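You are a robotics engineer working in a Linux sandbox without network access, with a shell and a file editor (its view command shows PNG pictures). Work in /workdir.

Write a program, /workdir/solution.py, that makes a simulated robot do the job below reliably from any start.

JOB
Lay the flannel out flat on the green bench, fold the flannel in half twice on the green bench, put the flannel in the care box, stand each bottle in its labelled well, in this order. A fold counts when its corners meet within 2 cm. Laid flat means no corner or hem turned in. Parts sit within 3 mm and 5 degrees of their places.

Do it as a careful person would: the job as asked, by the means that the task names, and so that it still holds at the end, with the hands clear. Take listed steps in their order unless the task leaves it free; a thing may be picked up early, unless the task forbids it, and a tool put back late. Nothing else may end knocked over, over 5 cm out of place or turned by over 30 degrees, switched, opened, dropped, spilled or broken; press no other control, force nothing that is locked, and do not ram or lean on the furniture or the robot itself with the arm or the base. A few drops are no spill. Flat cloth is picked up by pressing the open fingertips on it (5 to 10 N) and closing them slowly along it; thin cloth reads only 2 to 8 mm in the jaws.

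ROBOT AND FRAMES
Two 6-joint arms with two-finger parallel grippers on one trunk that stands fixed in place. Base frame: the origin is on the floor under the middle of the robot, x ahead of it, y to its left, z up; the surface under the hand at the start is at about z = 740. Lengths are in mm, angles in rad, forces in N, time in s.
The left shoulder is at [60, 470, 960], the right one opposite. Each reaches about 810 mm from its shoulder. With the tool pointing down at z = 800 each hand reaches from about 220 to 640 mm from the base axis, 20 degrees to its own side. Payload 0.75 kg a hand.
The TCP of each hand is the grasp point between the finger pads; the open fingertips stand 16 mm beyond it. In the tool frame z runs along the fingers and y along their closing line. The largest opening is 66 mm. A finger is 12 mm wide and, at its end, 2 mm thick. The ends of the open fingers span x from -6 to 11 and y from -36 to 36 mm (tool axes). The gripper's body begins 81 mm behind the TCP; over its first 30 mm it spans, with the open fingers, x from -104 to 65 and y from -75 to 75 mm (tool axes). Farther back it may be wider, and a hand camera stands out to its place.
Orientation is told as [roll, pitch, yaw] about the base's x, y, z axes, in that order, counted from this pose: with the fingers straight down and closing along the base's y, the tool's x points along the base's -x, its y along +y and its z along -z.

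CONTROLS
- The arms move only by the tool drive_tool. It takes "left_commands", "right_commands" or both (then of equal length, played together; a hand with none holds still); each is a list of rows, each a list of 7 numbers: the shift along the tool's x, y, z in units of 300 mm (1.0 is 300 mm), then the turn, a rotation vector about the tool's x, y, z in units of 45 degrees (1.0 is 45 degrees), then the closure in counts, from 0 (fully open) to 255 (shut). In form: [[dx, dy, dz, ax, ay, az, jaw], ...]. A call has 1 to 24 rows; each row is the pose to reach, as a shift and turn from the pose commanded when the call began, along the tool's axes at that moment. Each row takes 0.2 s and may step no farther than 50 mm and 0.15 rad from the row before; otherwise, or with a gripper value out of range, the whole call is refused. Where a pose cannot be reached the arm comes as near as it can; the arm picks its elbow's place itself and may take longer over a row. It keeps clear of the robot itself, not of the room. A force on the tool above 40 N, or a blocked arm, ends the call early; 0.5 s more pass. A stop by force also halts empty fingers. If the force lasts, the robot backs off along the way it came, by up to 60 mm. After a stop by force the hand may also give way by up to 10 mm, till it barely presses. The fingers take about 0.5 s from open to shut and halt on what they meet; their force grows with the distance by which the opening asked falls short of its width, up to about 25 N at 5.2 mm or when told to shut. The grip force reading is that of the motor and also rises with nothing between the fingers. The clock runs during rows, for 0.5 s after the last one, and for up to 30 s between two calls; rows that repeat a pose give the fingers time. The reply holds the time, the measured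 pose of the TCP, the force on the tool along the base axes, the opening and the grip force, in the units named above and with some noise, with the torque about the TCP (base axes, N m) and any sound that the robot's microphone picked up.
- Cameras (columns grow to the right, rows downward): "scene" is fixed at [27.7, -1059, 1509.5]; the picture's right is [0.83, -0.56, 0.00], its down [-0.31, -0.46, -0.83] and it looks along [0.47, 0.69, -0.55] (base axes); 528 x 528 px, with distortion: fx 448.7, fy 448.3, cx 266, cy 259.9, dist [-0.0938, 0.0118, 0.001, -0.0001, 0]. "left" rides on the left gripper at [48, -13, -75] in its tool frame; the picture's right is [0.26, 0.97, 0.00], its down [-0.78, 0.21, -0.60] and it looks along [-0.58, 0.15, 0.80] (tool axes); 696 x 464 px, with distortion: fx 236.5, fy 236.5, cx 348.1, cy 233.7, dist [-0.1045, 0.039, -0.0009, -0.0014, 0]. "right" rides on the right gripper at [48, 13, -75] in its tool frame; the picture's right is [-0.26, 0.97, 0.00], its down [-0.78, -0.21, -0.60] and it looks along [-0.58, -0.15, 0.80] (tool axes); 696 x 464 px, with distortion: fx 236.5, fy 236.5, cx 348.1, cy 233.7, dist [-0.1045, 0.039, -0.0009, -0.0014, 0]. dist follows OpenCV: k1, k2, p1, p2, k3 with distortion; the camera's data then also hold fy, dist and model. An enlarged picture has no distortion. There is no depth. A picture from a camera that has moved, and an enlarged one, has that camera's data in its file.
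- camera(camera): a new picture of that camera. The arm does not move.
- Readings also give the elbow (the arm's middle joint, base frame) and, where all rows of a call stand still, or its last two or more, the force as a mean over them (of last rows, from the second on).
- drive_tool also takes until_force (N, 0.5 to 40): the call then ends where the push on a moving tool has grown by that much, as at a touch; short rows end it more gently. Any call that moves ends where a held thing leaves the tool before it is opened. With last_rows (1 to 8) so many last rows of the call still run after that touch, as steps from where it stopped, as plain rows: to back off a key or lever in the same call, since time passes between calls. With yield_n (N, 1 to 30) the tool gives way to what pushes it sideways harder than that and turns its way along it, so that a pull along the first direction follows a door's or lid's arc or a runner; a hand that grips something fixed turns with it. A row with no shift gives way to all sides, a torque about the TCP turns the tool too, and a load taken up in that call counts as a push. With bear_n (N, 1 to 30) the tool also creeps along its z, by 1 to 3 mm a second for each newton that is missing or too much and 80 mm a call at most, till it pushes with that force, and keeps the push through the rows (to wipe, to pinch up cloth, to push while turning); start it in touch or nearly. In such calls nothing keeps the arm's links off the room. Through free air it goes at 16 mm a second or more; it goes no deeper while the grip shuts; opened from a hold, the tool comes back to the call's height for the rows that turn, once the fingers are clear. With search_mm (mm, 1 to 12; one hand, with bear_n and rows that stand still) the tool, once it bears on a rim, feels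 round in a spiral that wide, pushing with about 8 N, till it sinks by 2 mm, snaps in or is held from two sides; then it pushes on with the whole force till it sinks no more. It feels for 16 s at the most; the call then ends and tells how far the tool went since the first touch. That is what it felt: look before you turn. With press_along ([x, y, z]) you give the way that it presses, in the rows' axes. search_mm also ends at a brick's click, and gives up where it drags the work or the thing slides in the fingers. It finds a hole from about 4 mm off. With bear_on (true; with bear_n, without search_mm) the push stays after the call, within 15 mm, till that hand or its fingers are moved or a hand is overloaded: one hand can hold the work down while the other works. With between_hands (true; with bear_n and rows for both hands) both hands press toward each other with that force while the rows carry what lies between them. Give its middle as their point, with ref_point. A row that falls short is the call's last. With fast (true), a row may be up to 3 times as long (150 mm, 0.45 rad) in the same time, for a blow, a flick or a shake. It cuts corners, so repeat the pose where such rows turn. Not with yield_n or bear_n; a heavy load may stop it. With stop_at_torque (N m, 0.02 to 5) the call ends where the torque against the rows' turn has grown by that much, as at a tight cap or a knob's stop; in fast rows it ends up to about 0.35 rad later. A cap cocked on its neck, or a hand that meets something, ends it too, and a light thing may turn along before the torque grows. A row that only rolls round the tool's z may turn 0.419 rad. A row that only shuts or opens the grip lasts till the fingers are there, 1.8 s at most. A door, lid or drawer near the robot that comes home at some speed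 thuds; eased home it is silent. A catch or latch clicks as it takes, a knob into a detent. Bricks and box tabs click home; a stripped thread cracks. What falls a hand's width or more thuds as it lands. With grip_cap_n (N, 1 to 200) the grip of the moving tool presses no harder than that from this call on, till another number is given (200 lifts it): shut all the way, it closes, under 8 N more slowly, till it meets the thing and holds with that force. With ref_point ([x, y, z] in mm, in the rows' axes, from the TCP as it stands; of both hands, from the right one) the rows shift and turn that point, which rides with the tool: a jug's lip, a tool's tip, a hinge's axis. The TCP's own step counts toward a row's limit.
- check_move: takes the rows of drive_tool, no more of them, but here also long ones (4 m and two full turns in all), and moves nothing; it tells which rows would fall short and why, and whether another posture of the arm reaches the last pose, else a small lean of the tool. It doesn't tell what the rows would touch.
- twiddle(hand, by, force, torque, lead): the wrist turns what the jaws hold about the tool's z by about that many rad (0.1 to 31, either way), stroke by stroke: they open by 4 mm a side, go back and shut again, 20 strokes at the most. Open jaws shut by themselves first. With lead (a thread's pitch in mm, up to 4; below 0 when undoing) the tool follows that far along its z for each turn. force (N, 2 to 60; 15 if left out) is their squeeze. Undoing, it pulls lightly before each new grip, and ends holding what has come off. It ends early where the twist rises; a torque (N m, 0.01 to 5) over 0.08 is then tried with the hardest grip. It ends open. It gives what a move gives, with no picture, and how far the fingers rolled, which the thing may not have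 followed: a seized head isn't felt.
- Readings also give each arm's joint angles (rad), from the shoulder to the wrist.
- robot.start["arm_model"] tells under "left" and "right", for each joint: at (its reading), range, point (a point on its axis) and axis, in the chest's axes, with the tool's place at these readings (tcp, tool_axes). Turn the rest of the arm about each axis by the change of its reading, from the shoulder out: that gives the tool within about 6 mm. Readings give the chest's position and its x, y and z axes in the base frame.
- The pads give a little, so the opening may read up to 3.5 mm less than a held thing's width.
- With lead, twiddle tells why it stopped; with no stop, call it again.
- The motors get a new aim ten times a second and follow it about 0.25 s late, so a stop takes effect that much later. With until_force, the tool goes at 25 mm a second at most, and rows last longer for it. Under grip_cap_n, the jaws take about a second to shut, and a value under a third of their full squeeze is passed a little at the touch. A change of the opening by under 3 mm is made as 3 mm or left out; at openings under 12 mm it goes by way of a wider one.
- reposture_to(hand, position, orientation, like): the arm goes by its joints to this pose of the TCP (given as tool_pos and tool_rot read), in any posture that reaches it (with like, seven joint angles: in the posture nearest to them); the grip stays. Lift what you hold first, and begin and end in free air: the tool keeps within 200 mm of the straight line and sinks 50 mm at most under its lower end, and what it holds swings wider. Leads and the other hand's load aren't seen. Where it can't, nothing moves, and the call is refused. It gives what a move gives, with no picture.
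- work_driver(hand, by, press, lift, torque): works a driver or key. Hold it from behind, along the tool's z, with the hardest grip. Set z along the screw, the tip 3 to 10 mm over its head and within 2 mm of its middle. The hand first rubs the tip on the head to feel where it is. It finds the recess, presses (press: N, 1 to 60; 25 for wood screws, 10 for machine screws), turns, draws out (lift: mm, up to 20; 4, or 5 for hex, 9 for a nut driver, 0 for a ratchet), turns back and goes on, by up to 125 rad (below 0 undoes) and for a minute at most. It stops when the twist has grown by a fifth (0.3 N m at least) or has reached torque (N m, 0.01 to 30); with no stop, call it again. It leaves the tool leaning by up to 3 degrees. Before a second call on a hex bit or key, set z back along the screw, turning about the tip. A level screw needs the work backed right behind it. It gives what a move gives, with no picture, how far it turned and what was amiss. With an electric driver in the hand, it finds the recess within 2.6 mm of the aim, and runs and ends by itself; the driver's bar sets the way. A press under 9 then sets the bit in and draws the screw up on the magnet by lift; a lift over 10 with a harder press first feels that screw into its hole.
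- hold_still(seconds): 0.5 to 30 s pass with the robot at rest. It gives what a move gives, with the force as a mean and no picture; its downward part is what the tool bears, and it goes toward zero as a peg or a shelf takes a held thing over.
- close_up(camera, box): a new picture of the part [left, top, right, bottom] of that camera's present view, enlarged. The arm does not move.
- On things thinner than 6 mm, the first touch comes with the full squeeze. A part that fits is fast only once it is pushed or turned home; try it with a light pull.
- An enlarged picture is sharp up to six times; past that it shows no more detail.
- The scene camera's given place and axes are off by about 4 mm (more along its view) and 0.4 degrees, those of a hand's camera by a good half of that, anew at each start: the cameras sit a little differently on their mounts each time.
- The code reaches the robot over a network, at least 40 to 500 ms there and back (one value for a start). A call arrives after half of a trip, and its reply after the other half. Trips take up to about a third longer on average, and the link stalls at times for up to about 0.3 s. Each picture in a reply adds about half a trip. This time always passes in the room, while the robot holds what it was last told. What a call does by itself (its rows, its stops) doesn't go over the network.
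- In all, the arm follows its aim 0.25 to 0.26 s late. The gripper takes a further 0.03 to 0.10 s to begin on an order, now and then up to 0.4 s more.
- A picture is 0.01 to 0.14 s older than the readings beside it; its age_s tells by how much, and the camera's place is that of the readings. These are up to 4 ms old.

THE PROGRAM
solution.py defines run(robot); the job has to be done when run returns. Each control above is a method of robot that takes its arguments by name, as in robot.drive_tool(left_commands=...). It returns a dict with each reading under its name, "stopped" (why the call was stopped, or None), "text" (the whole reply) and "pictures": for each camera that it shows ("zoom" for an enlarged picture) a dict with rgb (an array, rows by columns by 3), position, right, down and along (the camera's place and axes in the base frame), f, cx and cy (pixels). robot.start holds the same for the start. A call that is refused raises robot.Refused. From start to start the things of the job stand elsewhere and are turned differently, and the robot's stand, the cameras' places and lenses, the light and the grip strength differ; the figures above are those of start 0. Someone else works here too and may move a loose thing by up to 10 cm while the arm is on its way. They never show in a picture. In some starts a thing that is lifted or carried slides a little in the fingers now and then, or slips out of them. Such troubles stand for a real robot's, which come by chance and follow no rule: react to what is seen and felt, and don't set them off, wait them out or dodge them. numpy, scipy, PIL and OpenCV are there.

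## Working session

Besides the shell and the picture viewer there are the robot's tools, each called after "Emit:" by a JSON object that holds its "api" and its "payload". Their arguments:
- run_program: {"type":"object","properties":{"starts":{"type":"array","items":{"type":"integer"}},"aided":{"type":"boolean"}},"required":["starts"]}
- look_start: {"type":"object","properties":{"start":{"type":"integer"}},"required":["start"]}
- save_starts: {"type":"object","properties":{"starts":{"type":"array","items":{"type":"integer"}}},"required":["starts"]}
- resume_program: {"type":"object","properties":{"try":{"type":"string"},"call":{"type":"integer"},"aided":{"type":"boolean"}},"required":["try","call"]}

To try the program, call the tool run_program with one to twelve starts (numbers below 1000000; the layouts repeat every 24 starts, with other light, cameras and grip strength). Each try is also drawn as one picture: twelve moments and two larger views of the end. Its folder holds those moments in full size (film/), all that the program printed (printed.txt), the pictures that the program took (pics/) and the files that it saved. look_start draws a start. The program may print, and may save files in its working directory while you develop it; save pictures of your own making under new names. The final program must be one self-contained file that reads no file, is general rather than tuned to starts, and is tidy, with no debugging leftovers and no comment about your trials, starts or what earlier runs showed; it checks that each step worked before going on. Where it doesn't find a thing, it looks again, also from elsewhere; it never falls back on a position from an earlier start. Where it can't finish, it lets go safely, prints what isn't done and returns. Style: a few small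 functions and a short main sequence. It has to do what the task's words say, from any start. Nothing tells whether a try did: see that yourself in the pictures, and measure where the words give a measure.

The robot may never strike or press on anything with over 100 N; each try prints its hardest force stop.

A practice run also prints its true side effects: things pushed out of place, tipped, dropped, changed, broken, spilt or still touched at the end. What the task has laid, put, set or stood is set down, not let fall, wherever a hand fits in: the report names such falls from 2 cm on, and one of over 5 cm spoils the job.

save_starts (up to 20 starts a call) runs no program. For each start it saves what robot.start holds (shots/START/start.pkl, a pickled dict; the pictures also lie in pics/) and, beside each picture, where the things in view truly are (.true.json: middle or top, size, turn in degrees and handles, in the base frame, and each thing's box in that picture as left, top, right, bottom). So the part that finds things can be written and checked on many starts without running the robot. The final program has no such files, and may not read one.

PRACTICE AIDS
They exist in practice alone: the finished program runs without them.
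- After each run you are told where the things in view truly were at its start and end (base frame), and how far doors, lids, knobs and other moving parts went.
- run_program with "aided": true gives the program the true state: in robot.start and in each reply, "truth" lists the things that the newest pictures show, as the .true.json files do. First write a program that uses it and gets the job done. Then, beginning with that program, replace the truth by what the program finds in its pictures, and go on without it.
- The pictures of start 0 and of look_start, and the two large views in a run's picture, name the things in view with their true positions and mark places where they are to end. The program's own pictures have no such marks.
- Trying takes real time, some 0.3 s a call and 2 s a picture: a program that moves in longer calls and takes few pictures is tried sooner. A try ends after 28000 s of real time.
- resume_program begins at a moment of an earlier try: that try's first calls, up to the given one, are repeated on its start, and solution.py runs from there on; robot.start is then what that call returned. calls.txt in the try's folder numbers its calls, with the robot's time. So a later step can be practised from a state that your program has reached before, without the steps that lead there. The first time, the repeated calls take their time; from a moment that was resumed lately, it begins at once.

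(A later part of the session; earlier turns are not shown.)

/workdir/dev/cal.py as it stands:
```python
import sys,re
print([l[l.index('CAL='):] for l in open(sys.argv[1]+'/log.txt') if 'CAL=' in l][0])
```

View /workdir/dev/m0.png

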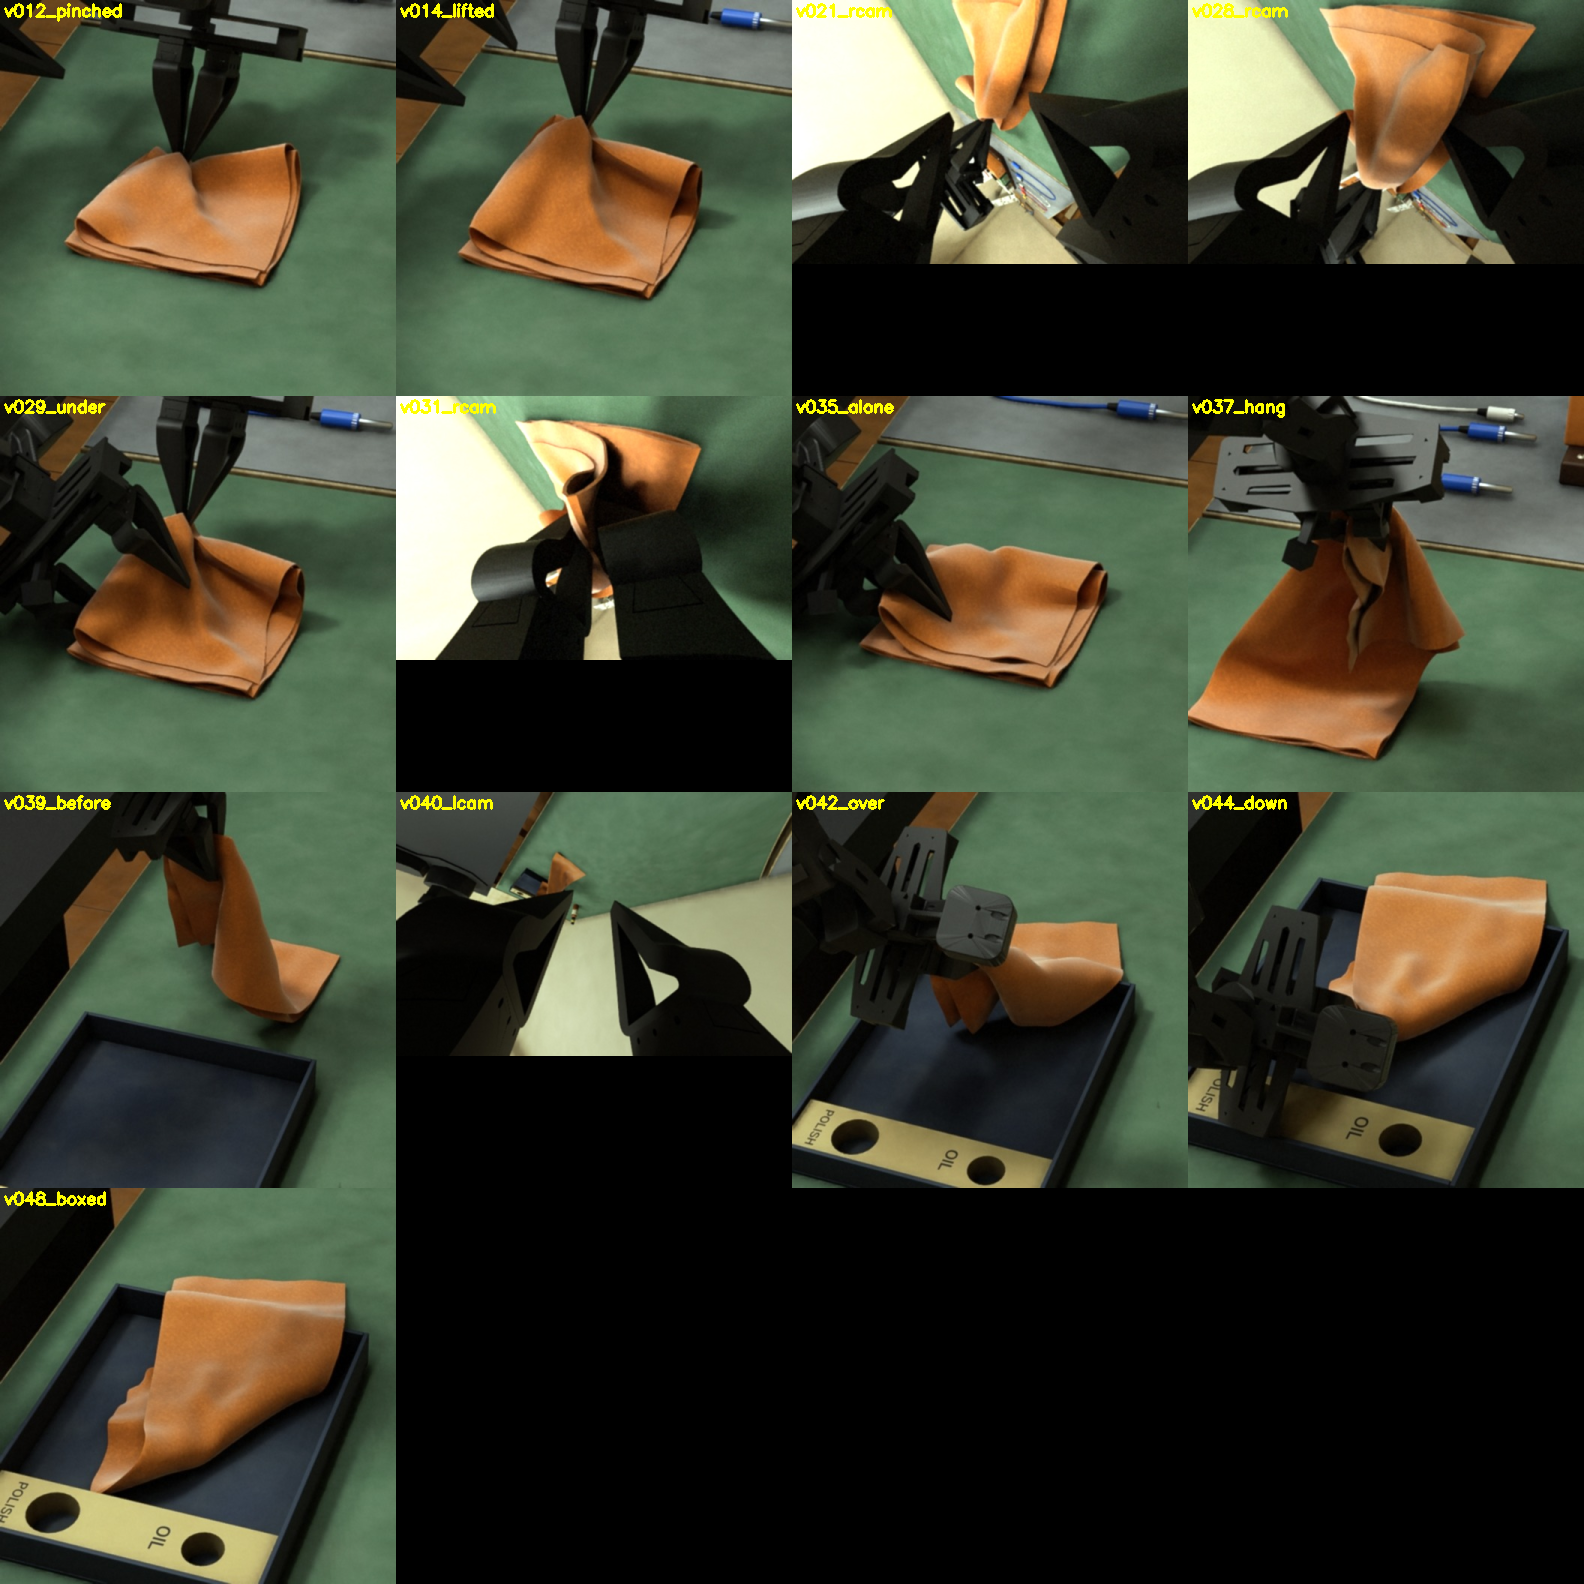

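```bash
cd /workdir; ls; ls src dev; cat b.sh x.sh r.sh; cat src/core.py
```

```text
__pycache__
b.sh
dev
pics
r.sh
runs
shots
solution.py
src
start0
x.sh
dev:
a1.py
a10.py
a11.py
a2.py
a3.py
a4.py
a5.py
a6.py
a7.py
a8.py
a9.py
cal.pkl
cal.py
e1.py
e10.py
e11.py
e12.py
e13.py
e14.py
e15.py
e16.py
e17.py
e18.py
e19.py
e2.py
e20.py
e21.py
e22.py
e23.py
e24.py
e25.py
e26.py
e27.py
e28.py
e29.py
e3.py
e30.py
e4.py
e5.py
e6.py
e7.py
e8.py
e9.py
fl.py
kin.py
lib.py
lib2.py
m0.png
m1.png
montage.py
mv.py
off.py
t1.py
t2.py
t3.py
t4.py
t5.py
tab.py
x.py

src:
cloth.py
core.py
dbg.py
#!/bin/bash
cd /workdir; cat src/core.py $(for f in "${@:1:$#-1}"; do echo src/$f.py; done) src/dbg.py dev/${@: -1}.py > solution.py; python3 -m py_compile solution.py
#!/bin/bash
cd /workdir; (cat dev/fl.py dev/$1.py; python3 dev/cal.py runs/${2:-012_start2}) > dev/x.py; ./b.sh cloth x
#!/bin/bash
# show newest run's log and make its montage
cd /workdir; d=$(ls -d runs/* | tail -1); date +%T; echo $d; grep -v -E 'CAL=|fit ' $d/log.txt | cut -c1-${3:-230}; python3 dev/mv.py "$d/v*.jpg" ${1:-4} ${2:-0.7}
"""Lay the flannel flat, fold it twice, put it in the care box and stand the bottles in their wells."""
import copy
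import math

import cv2
import numpy as np
from scipy.optimize import least_squares
from scipy.spatial.transform import Rotation

# The robot (mm, rad).
HANDS = ("left", "right")
SIDE = {"left": 1, "right": -1}
SHOULDER = {hand: np.array([60.0, 470.0 * SIDE[hand], 960.0]) for hand in HANDS}
UPPER_ARM, FOREARM, HAND_LENGTH, TIP, OPEN = 305.9, 300.0, 199.7, 16.0, 66.0
WRIST_REACH = 572.0
HAND_BALLS = np.array([[0, 0, -22, 22], [0, 0, -65, 40], [0, 48, -120, 36], [0, -48, -120, 36], [48, 0, -100, 22],
                       [-50, 0, -135, 36], [-100, 0, -125, 38], [0, 0, -165, 42]], float)
FINGERS_DOWN = np.diag([-1.0, 1.0, -1.0])
UP = np.array([0.0, 0.0, 1.0])

# The things (mm); places on the box count from the middle of its compartment.
TOP = 740.0
BENCH_HALF = np.array([297.0, 547.0])
BENCH_COLOUR = np.array([85.0, 115.0, 85.0])
BOX_CORNERS = np.array([[108.0, 109, 0], [-108, 109, 0], [-108, -161, 0], [108, -161, 0]])
BOX_HEIGHT = 32.0
CLOTH = 300.0


class Trouble(Exception):
    """A step has not worked."""


# ---------------------------------------------------------------- geometry

def vec(*parts):
    return np.array(parts, float)


def norm(v):
    return np.linalg.norm(v, axis=-1)


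def unit(v):
    return v / np.maximum(norm(v), 1e-9)[..., None]


def at_height(point, height):
    return vec(point[0], point[1], TOP + height)


def turn(rotvec):
    return Rotation.from_rotvec(rotvec).as_matrix()


def turn_between(old, new):
    return Rotation.from_matrix(new @ old.T).as_rotvec()


def bearing(v):
    return math.atan2(v[1], v[0])


def toward(angle):
    return vec(math.cos(angle), math.sin(angle), 0)


def facing(yaw, tilt=0.0):
    """Tool axes with the fingers leaning by tilt toward yaw; they close along a level line."""
    return turn(UP * yaw) @ turn(vec(0, -tilt, 0)) @ FINGERS_DOWN


def reaches(hand, tip, axes):
    return norm(tip - (HAND_LENGTH + TIP) * axes[:, 2] - SHOULDER[hand]) <= WRIST_REACH


def reaching(hand, tip, spin=0.0, tilt=0.0):
    """A pose with the fingertips at tip, leaning no more than the arm's length asks for."""
    yaw = bearing(tip - SHOULDER[hand]) + spin
    while not reaches(hand, tip, facing(yaw, tilt)) and tilt < 1.5:
        tilt += 0.02
    return tip, facing(yaw, tilt)


def joint_lines(hand, tcp, axes):
    """Direction of, and a point on, each joint's axis with the tool at this pose."""
    shoulder, wrist = SHOULDER[hand], tcp - HAND_LENGTH * axes[:, 2]
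    ahead = toward(bearing(wrist - shoulder))
    across = np.cross(UP, ahead)
    span = min(norm(wrist - shoulder), UPPER_ARM + FOREARM - 1)
    rise = math.atan2((wrist - shoulder)[2], (wrist - shoulder) @ ahead)
    rise += math.acos((UPPER_ARM ** 2 + span ** 2 - FOREARM ** 2) / (2 * UPPER_ARM * span))
    elbow = shoulder + UPPER_ARM * (ahead * math.cos(rise) + UP * math.sin(rise))
    forearm = unit(wrist - elbow)
    bend = unit(np.cross(forearm, axes[:, 2]))
    bend *= 1 if bend @ across >= 0 else -1
    return (np.array([UP, across, across, forearm, bend, axes[:, 2]]),
            np.array([shoulder, shoulder, elbow, wrist, wrist, wrist]))


def balls(hand, tip, axes):
    """Middles and radii of balls that cover the hand and the forearm."""
    elbow, wrist = joint_lines(hand, tip - TIP * axes[:, 2], axes)[1][2:4]
    return (np.vstack([tip + HAND_BALLS[:, :3] @ axes.T, np.linspace(wrist, elbow, 5)]),
            np.r_[HAND_BALLS[:, 3], [42] * 5])


def room_between(one, other):
    return (norm(one[0][:, None] - other[0]) - one[1][:, None] - other[1]).min()


def true_pose(lines, tcp, axes, error):
    """Where the tool is, given its read pose and the offsets of the joints (0-5) and stand (6-11)."""
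    directions, points = lines
    turns = turn(np.vstack([error[9:12], directions * error[:6, None]]))
    for rotation, point in zip(turns[::-1], [*points[::-1], points[0]]):
        tcp, axes = point + rotation @ (tcp - point), rotation @ axes
    return tcp + error[6:9], axes


# ---------------------------------------------------------------- pictures

class View:
    """A picture, with its colours scaled to the bench's green, and its camera."""

    def __init__(self, picture, gain):
        self.position = vec(*picture["position"])
        self.axes = np.array([picture["right"], picture["down"], picture["along"]], float)
        self.focal = vec(picture["f"], picture.get("fy", picture["f"]))
        self.centre = vec(picture["cx"], picture["cy"])
        self.dist = vec(*picture.get("dist", [0] * 5))
        rgb = cv2.GaussianBlur(picture["rgb"].astype(np.float32), (0, 0), 0.7)
        green = (rgb[..., 1] > 1.08 * np.maximum(rgb[..., 0], rgb[..., 2])) & (rgb[..., 1] > 35)
        self.gain = BENCH_COLOUR / np.median(rgb[green], 0) if green.mean() > 0.03 else gain
        self.rgb = rgb * self.gain.astype(np.float32)

    def moved(self, rotation, position):
        view = copy.copy(self)
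        view.axes, view.position = self.axes @ rotation.T, position
        return view

    def project(self, points):
        local = (points - self.position) @ self.axes.T
        depth = np.maximum(local[..., 2], 1e-3)
        x, y = local[..., 0] / depth, local[..., 1] / depth
        k1, k2, p1, p2, k3 = self.dist
        r2 = np.minimum(x * x + y * y, 6)
        radial = 1 + r2 * (k1 + r2 * (k2 + r2 * k3))
        bent = np.stack([x * radial + 2 * p1 * x * y + p2 * (r2 + 2 * x * x),
                         y * radial + 2 * p2 * x * y + p1 * (r2 + 2 * y * y)], -1)
        return np.clip(self.centre + self.focal * bent, -1e4, 1e4)

    def rays(self, pixels):
        bent = ((pixels - self.centre) / self.focal).reshape(-1, 1, 2)
        flat = cv2.undistortPointsIter(bent, np.eye(3), self.dist, None, None, (3, 30, 1e-7))
        return unit(np.c_[flat[:, 0], np.ones(len(flat))] @ self.axes)

    def colours(self, pixels):
        """Colours at a 2-D array of pixels; black outside the picture."""
        return cv2.remap(self.rgb, pixels.astype(np.float32), None, cv2.INTER_LINEAR)

    def from_above(self, points):
        return self.colours(self.project(points))


def is_green(rgb):
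    return (rgb[..., 1] > 1.15 * np.maximum(rgb[..., 0], rgb[..., 2])) & (rgb[..., 1] > 22)


def is_blue(rgb):
    return (rgb[..., 2] > 1.12 * rgb[..., 0]) & (rgb[..., 2] > 0.95 * rgb[..., 1]) & (rgb[..., 2] > 12)


def is_warm(rgb):
    return (rgb[..., 0] > 0.92 * rgb[..., 1]) & (rgb[..., 0] > 1.15 * rgb[..., 2]) & (rgb[..., 1] > 30)


def is_orange(rgb):
    return (rgb[..., 0] > 1.25 * rgb[..., 1]) & (rgb[..., 0] > 1.6 * rgb[..., 2]) & (rgb[..., 0] > 30)


def grid(middle, half, step, height=0.0):
    """Points of a level plane, as rows along x and columns along y."""
    xs, ys = (np.arange(-h, h + step / 2, step) for h in np.broadcast_to(half, 2))
    return np.stack(np.meshgrid(middle[0] + xs, middle[1] + ys, [TOP + height], indexing="ij"), -1)[:, :, 0]


# ---------------------------------------------------------------- the robot

class Rig:
    """The robot and what is known of its errors. A pose is the fingertips' place and the tool's axes."""

    def __init__(self, robot):
        self.robot, self.reading = robot, robot.start
        self.gap = {hand: OPEN if robot.start[hand + "_finger_gap"] > 12 else 0.0 for hand in HANDS}
        self.error = {"left": np.zeros(18), "right": np.zeros(18), "scene": np.zeros(6)}
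        self.gain = {camera: np.ones(3) for camera in self.error}
        self.scene = self.picture("scene")
        self.bench = self.box = None

    def read(self, hand):
        axes = Rotation.from_euler("xyz", self.reading[hand + "_tool_rot"]).as_matrix() @ FINGERS_DOWN
        return vec(*self.reading[hand + "_tool_pos"]), axes

    def corrected(self, hand, tcp, axes):
        tcp, axes = true_pose(joint_lines(hand, tcp, axes), tcp, axes, self.error[hand])
        return tcp + TIP * axes[:, 2], axes

    def pose(self, hand):
        return self.corrected(hand, *self.read(hand))

    def tip(self, hand):
        return self.pose(hand)[0]

    def as_read(self, hand, tip, axes):
        """The reading at which the fingertips truly have this pose."""
        tcp, read_axes = tip - TIP * axes[:, 2], axes
        for _ in range(3):
            got_tip, got_axes = self.corrected(hand, tcp, read_axes)
            tcp, read_axes = tcp + tip - got_tip, axes @ got_axes.T @ read_axes
        return tcp, read_axes

    def drive(self, shifts, may_stop=False, **options):
        """One call. shifts: for each hand, rows of (shift, turn, gap) in the base's axes."""
        commands = {}
        for hand, rows in shifts.items():
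            axes = self.read(hand)[1]
            commands[hand + "_commands"] = [
                np.r_[shift @ axes / 300, rotvec @ axes / (math.pi / 4), 255 * (1 - gap / OPEN)].tolist()
                for shift, rotvec, gap in rows]
            self.gap[hand] = rows[-1][2]
        try:
            self.reading = self.robot.drive_tool(**commands, **options)
        except self.robot.Refused as refusal:
            raise Trouble(f"a move was refused: {refusal}") from None
        if self.reading["stopped"] and not may_stop:
            raise Trouble(self.reading["stopped"])
        return self.reading["stopped"]

    def move(self, paths, step=42.0, ease=1, **options):
        """Takes each hand through its list of poses, the hands keeping in step.

        Speed changes are spread over ease rows; five rows keep a hanging cloth from swinging."""
        poses = {hand: [self.read(hand)] for hand in paths}
        for k in range(max(map(len, paths.values()))):
            legs = {}
            for hand, path in paths.items():
                (tcp, axes), goal = poses[hand][-1], self.as_read(hand, *path[min(k, len(path) - 1)])
                legs[hand] = tcp, axes, goal[0] - tcp, turn_between(axes, goal[1])
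            count = max(math.ceil(max(norm(leg[2]) / step, norm(leg[3]) / 0.12, 1)) for leg in legs.values())
            for hand, (tcp, axes, shift, rotvec) in legs.items():
                poses[hand] += [(tcp + shift * f, turn(rotvec * f) @ axes) for f in np.arange(1, count + 1) / count]
        total = len(poses[hand]) - 1
        size = math.ceil(total / math.ceil(total / (25 - ease)))
        for first in range(0, total, size):
            shifts = {}
            for hand, path in poses.items():
                tcp, axes = path[first]
                rows = np.array([np.r_[p - tcp, turn_between(axes, a)] for p, a in path[first:first + size + 1]])
                rows = np.pad(rows, ((ease - 1, ease - 1), (0, 0)), "edge")
                rows = [rows[k:k + ease].mean(0) for k in range(1, len(rows) - ease + 1)]
                shifts[hand] = [(row[:3], row[3:], self.gap[hand]) for row in rows]
            if self.drive(shifts, **options):
                return True
        return False

    def settle(self, goals, within=1.5, angle=0.012):
        """Brings the hands to these poses, making up for the sag and friction of the joints."""
        for _ in range(5):
            off = {hand: [goal] for hand, goal in goals.items()
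                   if norm(goal[0] - self.tip(hand)) > within or norm(turn_between(self.pose(hand)[1], goal[1])) > angle}
            if not off:
                break
            self.move(off)

    def grip(self, hands, gap):
        self.drive({hand: [(np.zeros(3), np.zeros(3), gap)] * 2 for hand in hands})

    def picture(self, camera, box=None):
        if box is None:
            picture = self.robot.camera(camera=camera)["pictures"][camera]
        else:
            picture = self.robot.close_up(camera=camera, box=[int(b) for b in box])["pictures"]["zoom"]
        view = View(picture, self.gain[camera])
        view.camera, self.gain[camera] = camera, view.gain
        if camera in HANDS:
            view.tool = self.read(camera)
            view.lines = joint_lines(camera, *view.tool)
        return view

    def look(self, camera, box=None):
        return placed(self.picture(camera, box), self.error[camera])

    def enlarged(self, point, radius):
        """The scene camera's picture of a ball, without corrections."""
        half = np.clip(radius * self.scene.focal[0] / norm(point - self.scene.position), 44, 260)
        middle = np.clip(self.scene.project(point), half, np.array(self.scene.rgb.shape[1::-1]) - 1 - half)
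        return self.picture("scene", [*(middle - half), *(middle + half)])

    def look_at(self, point, radius):
        return placed(self.enlarged(point, radius), self.error["scene"])


def placed(view, error):
    """The view with its camera where it truly is; a hand's error ends with that of its camera's mount."""
    if view.camera == "scene":
        return view.moved(turn(error[:3]), view.position + error[3:6])
    tcp, axes = view.tool
    true_tcp, true_axes = true_pose(view.lines, tcp, axes, error)
    return view.moved(true_axes @ turn(error[15:18]) @ axes.T,
                      true_tcp + true_axes @ ((view.position - tcp) @ axes + error[12:15]))


# ---------------------------------------------------------------- the bench, the box and the calibration

def on_box(box, points):
    """Base-frame places of points given on the box, whose place is (x, y, yaw)."""
    return at_height(box, 0) + points @ turn(UP * box[2]).T


def borders(bench, box, eye):
    """Points along the borders of the green as seen from eye, the way to the green, and which are the box's."""
    points, normals, of_box = [], [], []
    signs = np.array([[1, 1], [1, -1], [-1, -1], [-1, 1]])
    for corners, boxed in ((np.c_[bench + signs * BENCH_HALF, [TOP] * 4], False), (on_box(box, BOX_CORNERS), True)):
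        for a, b in zip(corners, np.roll(corners, -1, 0)):
            normal = unit(np.cross(b - a, UP))
            line = a + np.outer(np.linspace(0.05, 0.95, 16 if boxed else 36), b - a)
            points.append(line + UP * BOX_HEIGHT * (boxed and (eye - a) @ normal < 0))
            normals += [normal] * len(line)
            of_box += [boxed] * len(line)
    return np.vstack(points), np.array(normals), np.array(of_box)


def find_borders(view, points, normals, of_box, window):
    """Looks across each expected border for the step into green: its pixel, its normal, whether it shows."""
    pixels = view.project(points)
    along = unit(view.project(points + np.cross(normals, UP)) - pixels)
    across = np.c_[along[:, 1], -along[:, 0]]
    across *= np.sign(((view.project(points + normals) - pixels) * across).sum(1))[:, None]
    steps = np.arange(-window - 3, window + 3.1, 0.5)
    rgb = view.colours(pixels[:, None] + across[:, None] * steps[:, None])
    greenness = np.maximum(rgb[..., 1] - np.maximum(rgb[..., 0], rgb[..., 2]), -12)
    slope = greenness[:, 7:-5] - greenness[:, 5:-7]
    other = np.where(of_box[:, None], is_blue(rgb), is_warm(rgb))
    likely = is_green(rgb)[:, 11:-1] & (other[:, 1:-11] | other[:, 3:-9])
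    slope_at = slope * cv2.dilate(likely.astype(np.uint8), np.ones((1, 7)))
    best = np.clip(slope_at.argmax(1), 1, slope.shape[1] - 2)
    before, peak, after = (slope[np.arange(len(best)), best + k] for k in (-1, 0, 1))
    fraction = np.clip(0.5 * (before - after) / (before - 2 * peak + after - 1e-6), -1, 1)
    shows = (slope_at.max(1) > 4) & (best == slope_at.argmax(1)) & ((points - view.position) @ view.axes[2] > 30)
    shows &= (pixels > 8).all(1) & (pixels < np.array(view.rgb.shape[1::-1]) - 8).all(1)
    return pixels + across * (steps[best + 6] + 0.5 * fraction)[:, None], across, shows


def fit_borders(views, model, guess, spread, windows):
    """Finds the values at which model(view, values) = (placed view, border points...) fits the pictures."""
    values = guess
    for window in windows:
        seen = []
        for view in views:
            camera, outline = model(view, values)
            seen.append(find_borders(camera, *outline, window))

        def misfit(trial):
            parts = []
            for view, (pixels, across, shows) in zip(views, seen):
                camera, outline = model(view, trial)
                parts.append(((camera.project(outline[0][shows]) - pixels[shows]) * across[shows]).sum(1))
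            return np.concatenate([*parts, (trial - guess) / spread * max(window / 4, 2)])

        fit = least_squares(misfit, values, x_scale=spread, loss="soft_l1", f_scale=window / 6, max_nfev=6)
        values = fit.x
    rest = np.abs(fit.fun[:-len(guess)])
    return values, np.median(rest) if len(rest) > 25 else np.inf


def best_place(points, score, size):
    """The middle of the rectangle of this size (in cells) that holds the greatest score."""
    total = cv2.boxFilter(score.astype(np.float32), -1, (size[1], size[0]), borderType=cv2.BORDER_CONSTANT)
    return points[np.unravel_index(total.argmax(), total.shape)], total.max()


def rough_box(view, bench):
    points = grid(bench, BENCH_HALF, 4, BOX_HEIGHT / 2)
    rgb = view.from_above(points)
    place, share = best_place(points, 1.0 * (is_blue(rgb) & (rgb[..., 2] > 1.25 * rgb[..., 0])) - is_green(rgb), (54, 54))
    if share < 0.15:
        raise Trouble("the care box is not to be seen")
    return vec(place[0], place[1], 0)


def find_bench(rig):
    """Finds the bench and the box, and with them where the scene camera truly is."""
    view = rig.picture("scene")
    points = grid(vec(550, 0), (500, 1000), 4)
    rgb = view.from_above(points)
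    place, share = best_place(points, 1.0 * is_green(rgb) - (is_warm(rgb) & (rgb[..., 1] > 70)), (148, 273))
    if share < 0.25:
        raise Trouble("the green bench is not to be seen")
    views = [rig.enlarged(place + vec(0, y, 0), 400) for y in (-290, 290)]

    def model(view, values):
        return placed(view, values), borders(values[6:8], values[8:], view.position)

    guess = np.r_[np.zeros(6), place[:2], rough_box(view, place)]
    spread = vec(*[0.007] * 3, *[4] * 3, *[30] * 4, 0.1)
    values, rest = fit_borders(views, model, guess, spread, (20, 12, 6, 4, 3))
    if rest > 0.8:
        raise Trouble("the borders of the bench do not fit the picture")
    rig.error["scene"], rig.bench, rig.box = values[:6], values[6:8], values[8:]


def parked(rig, hand):
    """A drawn-back pose in which the arm hides least of the bench from the scene camera."""
    eye = rig.scene.position
    sights = unit(grid(vec(480, -70), (220, 450), 55).reshape(-1, 3) - eye)
    poses = [(SHOULDER[hand] + 250 * toward(-SIDE[hand] * yaw) + vec(0, 0, 60), facing(-SIDE[hand] * yaw, 0.2))
             for yaw in (0.0, 0.5, -0.5, 1.0, -1.0, -1.4)]

    def hidden(pose):
        wrist = joint_lines(hand, *pose)[1][3]
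        parts = np.linspace(wrist, pose[0], 4) - eye
        return (norm(np.cross(sights[:, None], parts)).min(1) < 110).sum()

    return min(poses, key=hidden)


def park(rig, hands=HANDS):
    """Lifts the hands clear of the things on the bench and draws them back."""
    paths = {}
    for hand in hands:
        tip, axes = rig.pose(hand)
        paths[hand] = [(tip + max(TOP + 150 - tip[2], 0) * unit(UP - 0.5 * axes[:, 2]), axes), parked(rig, hand)]
    rig.move(paths)


def calibrate(rig, hand):
    """Shows the hand's camera the bench from several postures and works out the arm's errors."""
    views = []
    for yaw, reach, height, tilt, spin in ((0.1, 300, 330, 0.1, 0.0), (0.2, 400, 240, 0.0, 1.4),
                                           (0.55, 420, 170, 0.1, 0.9), (0.8, 620, 210, 0.65, 0.0),
                                           (0.8, 430, 190, 0.1, -0.7), (0.5, 380, 280, 0.0, -1.4),
                                           (0.3, 560, 200, 0.5, -0.3), (0.7, 270, 340, 0.7, 0.0)):
        tip = at_height(SHOULDER[hand] + reach * toward(-SIDE[hand] * yaw), height)
        rig.move({hand: [reaching(hand, tip, -SIDE[hand] * spin, tilt)]})
        rig.grip([hand], OPEN)
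        views.append(rig.picture(hand))
    park(rig, [hand])
    outlines = {id(view): borders(rig.bench, rig.box, view.position) for view in views}
    spread = np.repeat([0.04, 0.05, 6, 0.005, 2.5, 0.005], 3)
    rig.error[hand], rest = fit_borders(views, lambda view, values: (placed(view, values), outlines[id(view)]),
                                        np.zeros(18), spread, (30, 18, 10, 6, 4, 3))
    if rest > 0.8:
        raise Trouble(f"the {hand} hand's pictures do not fit the bench")
```

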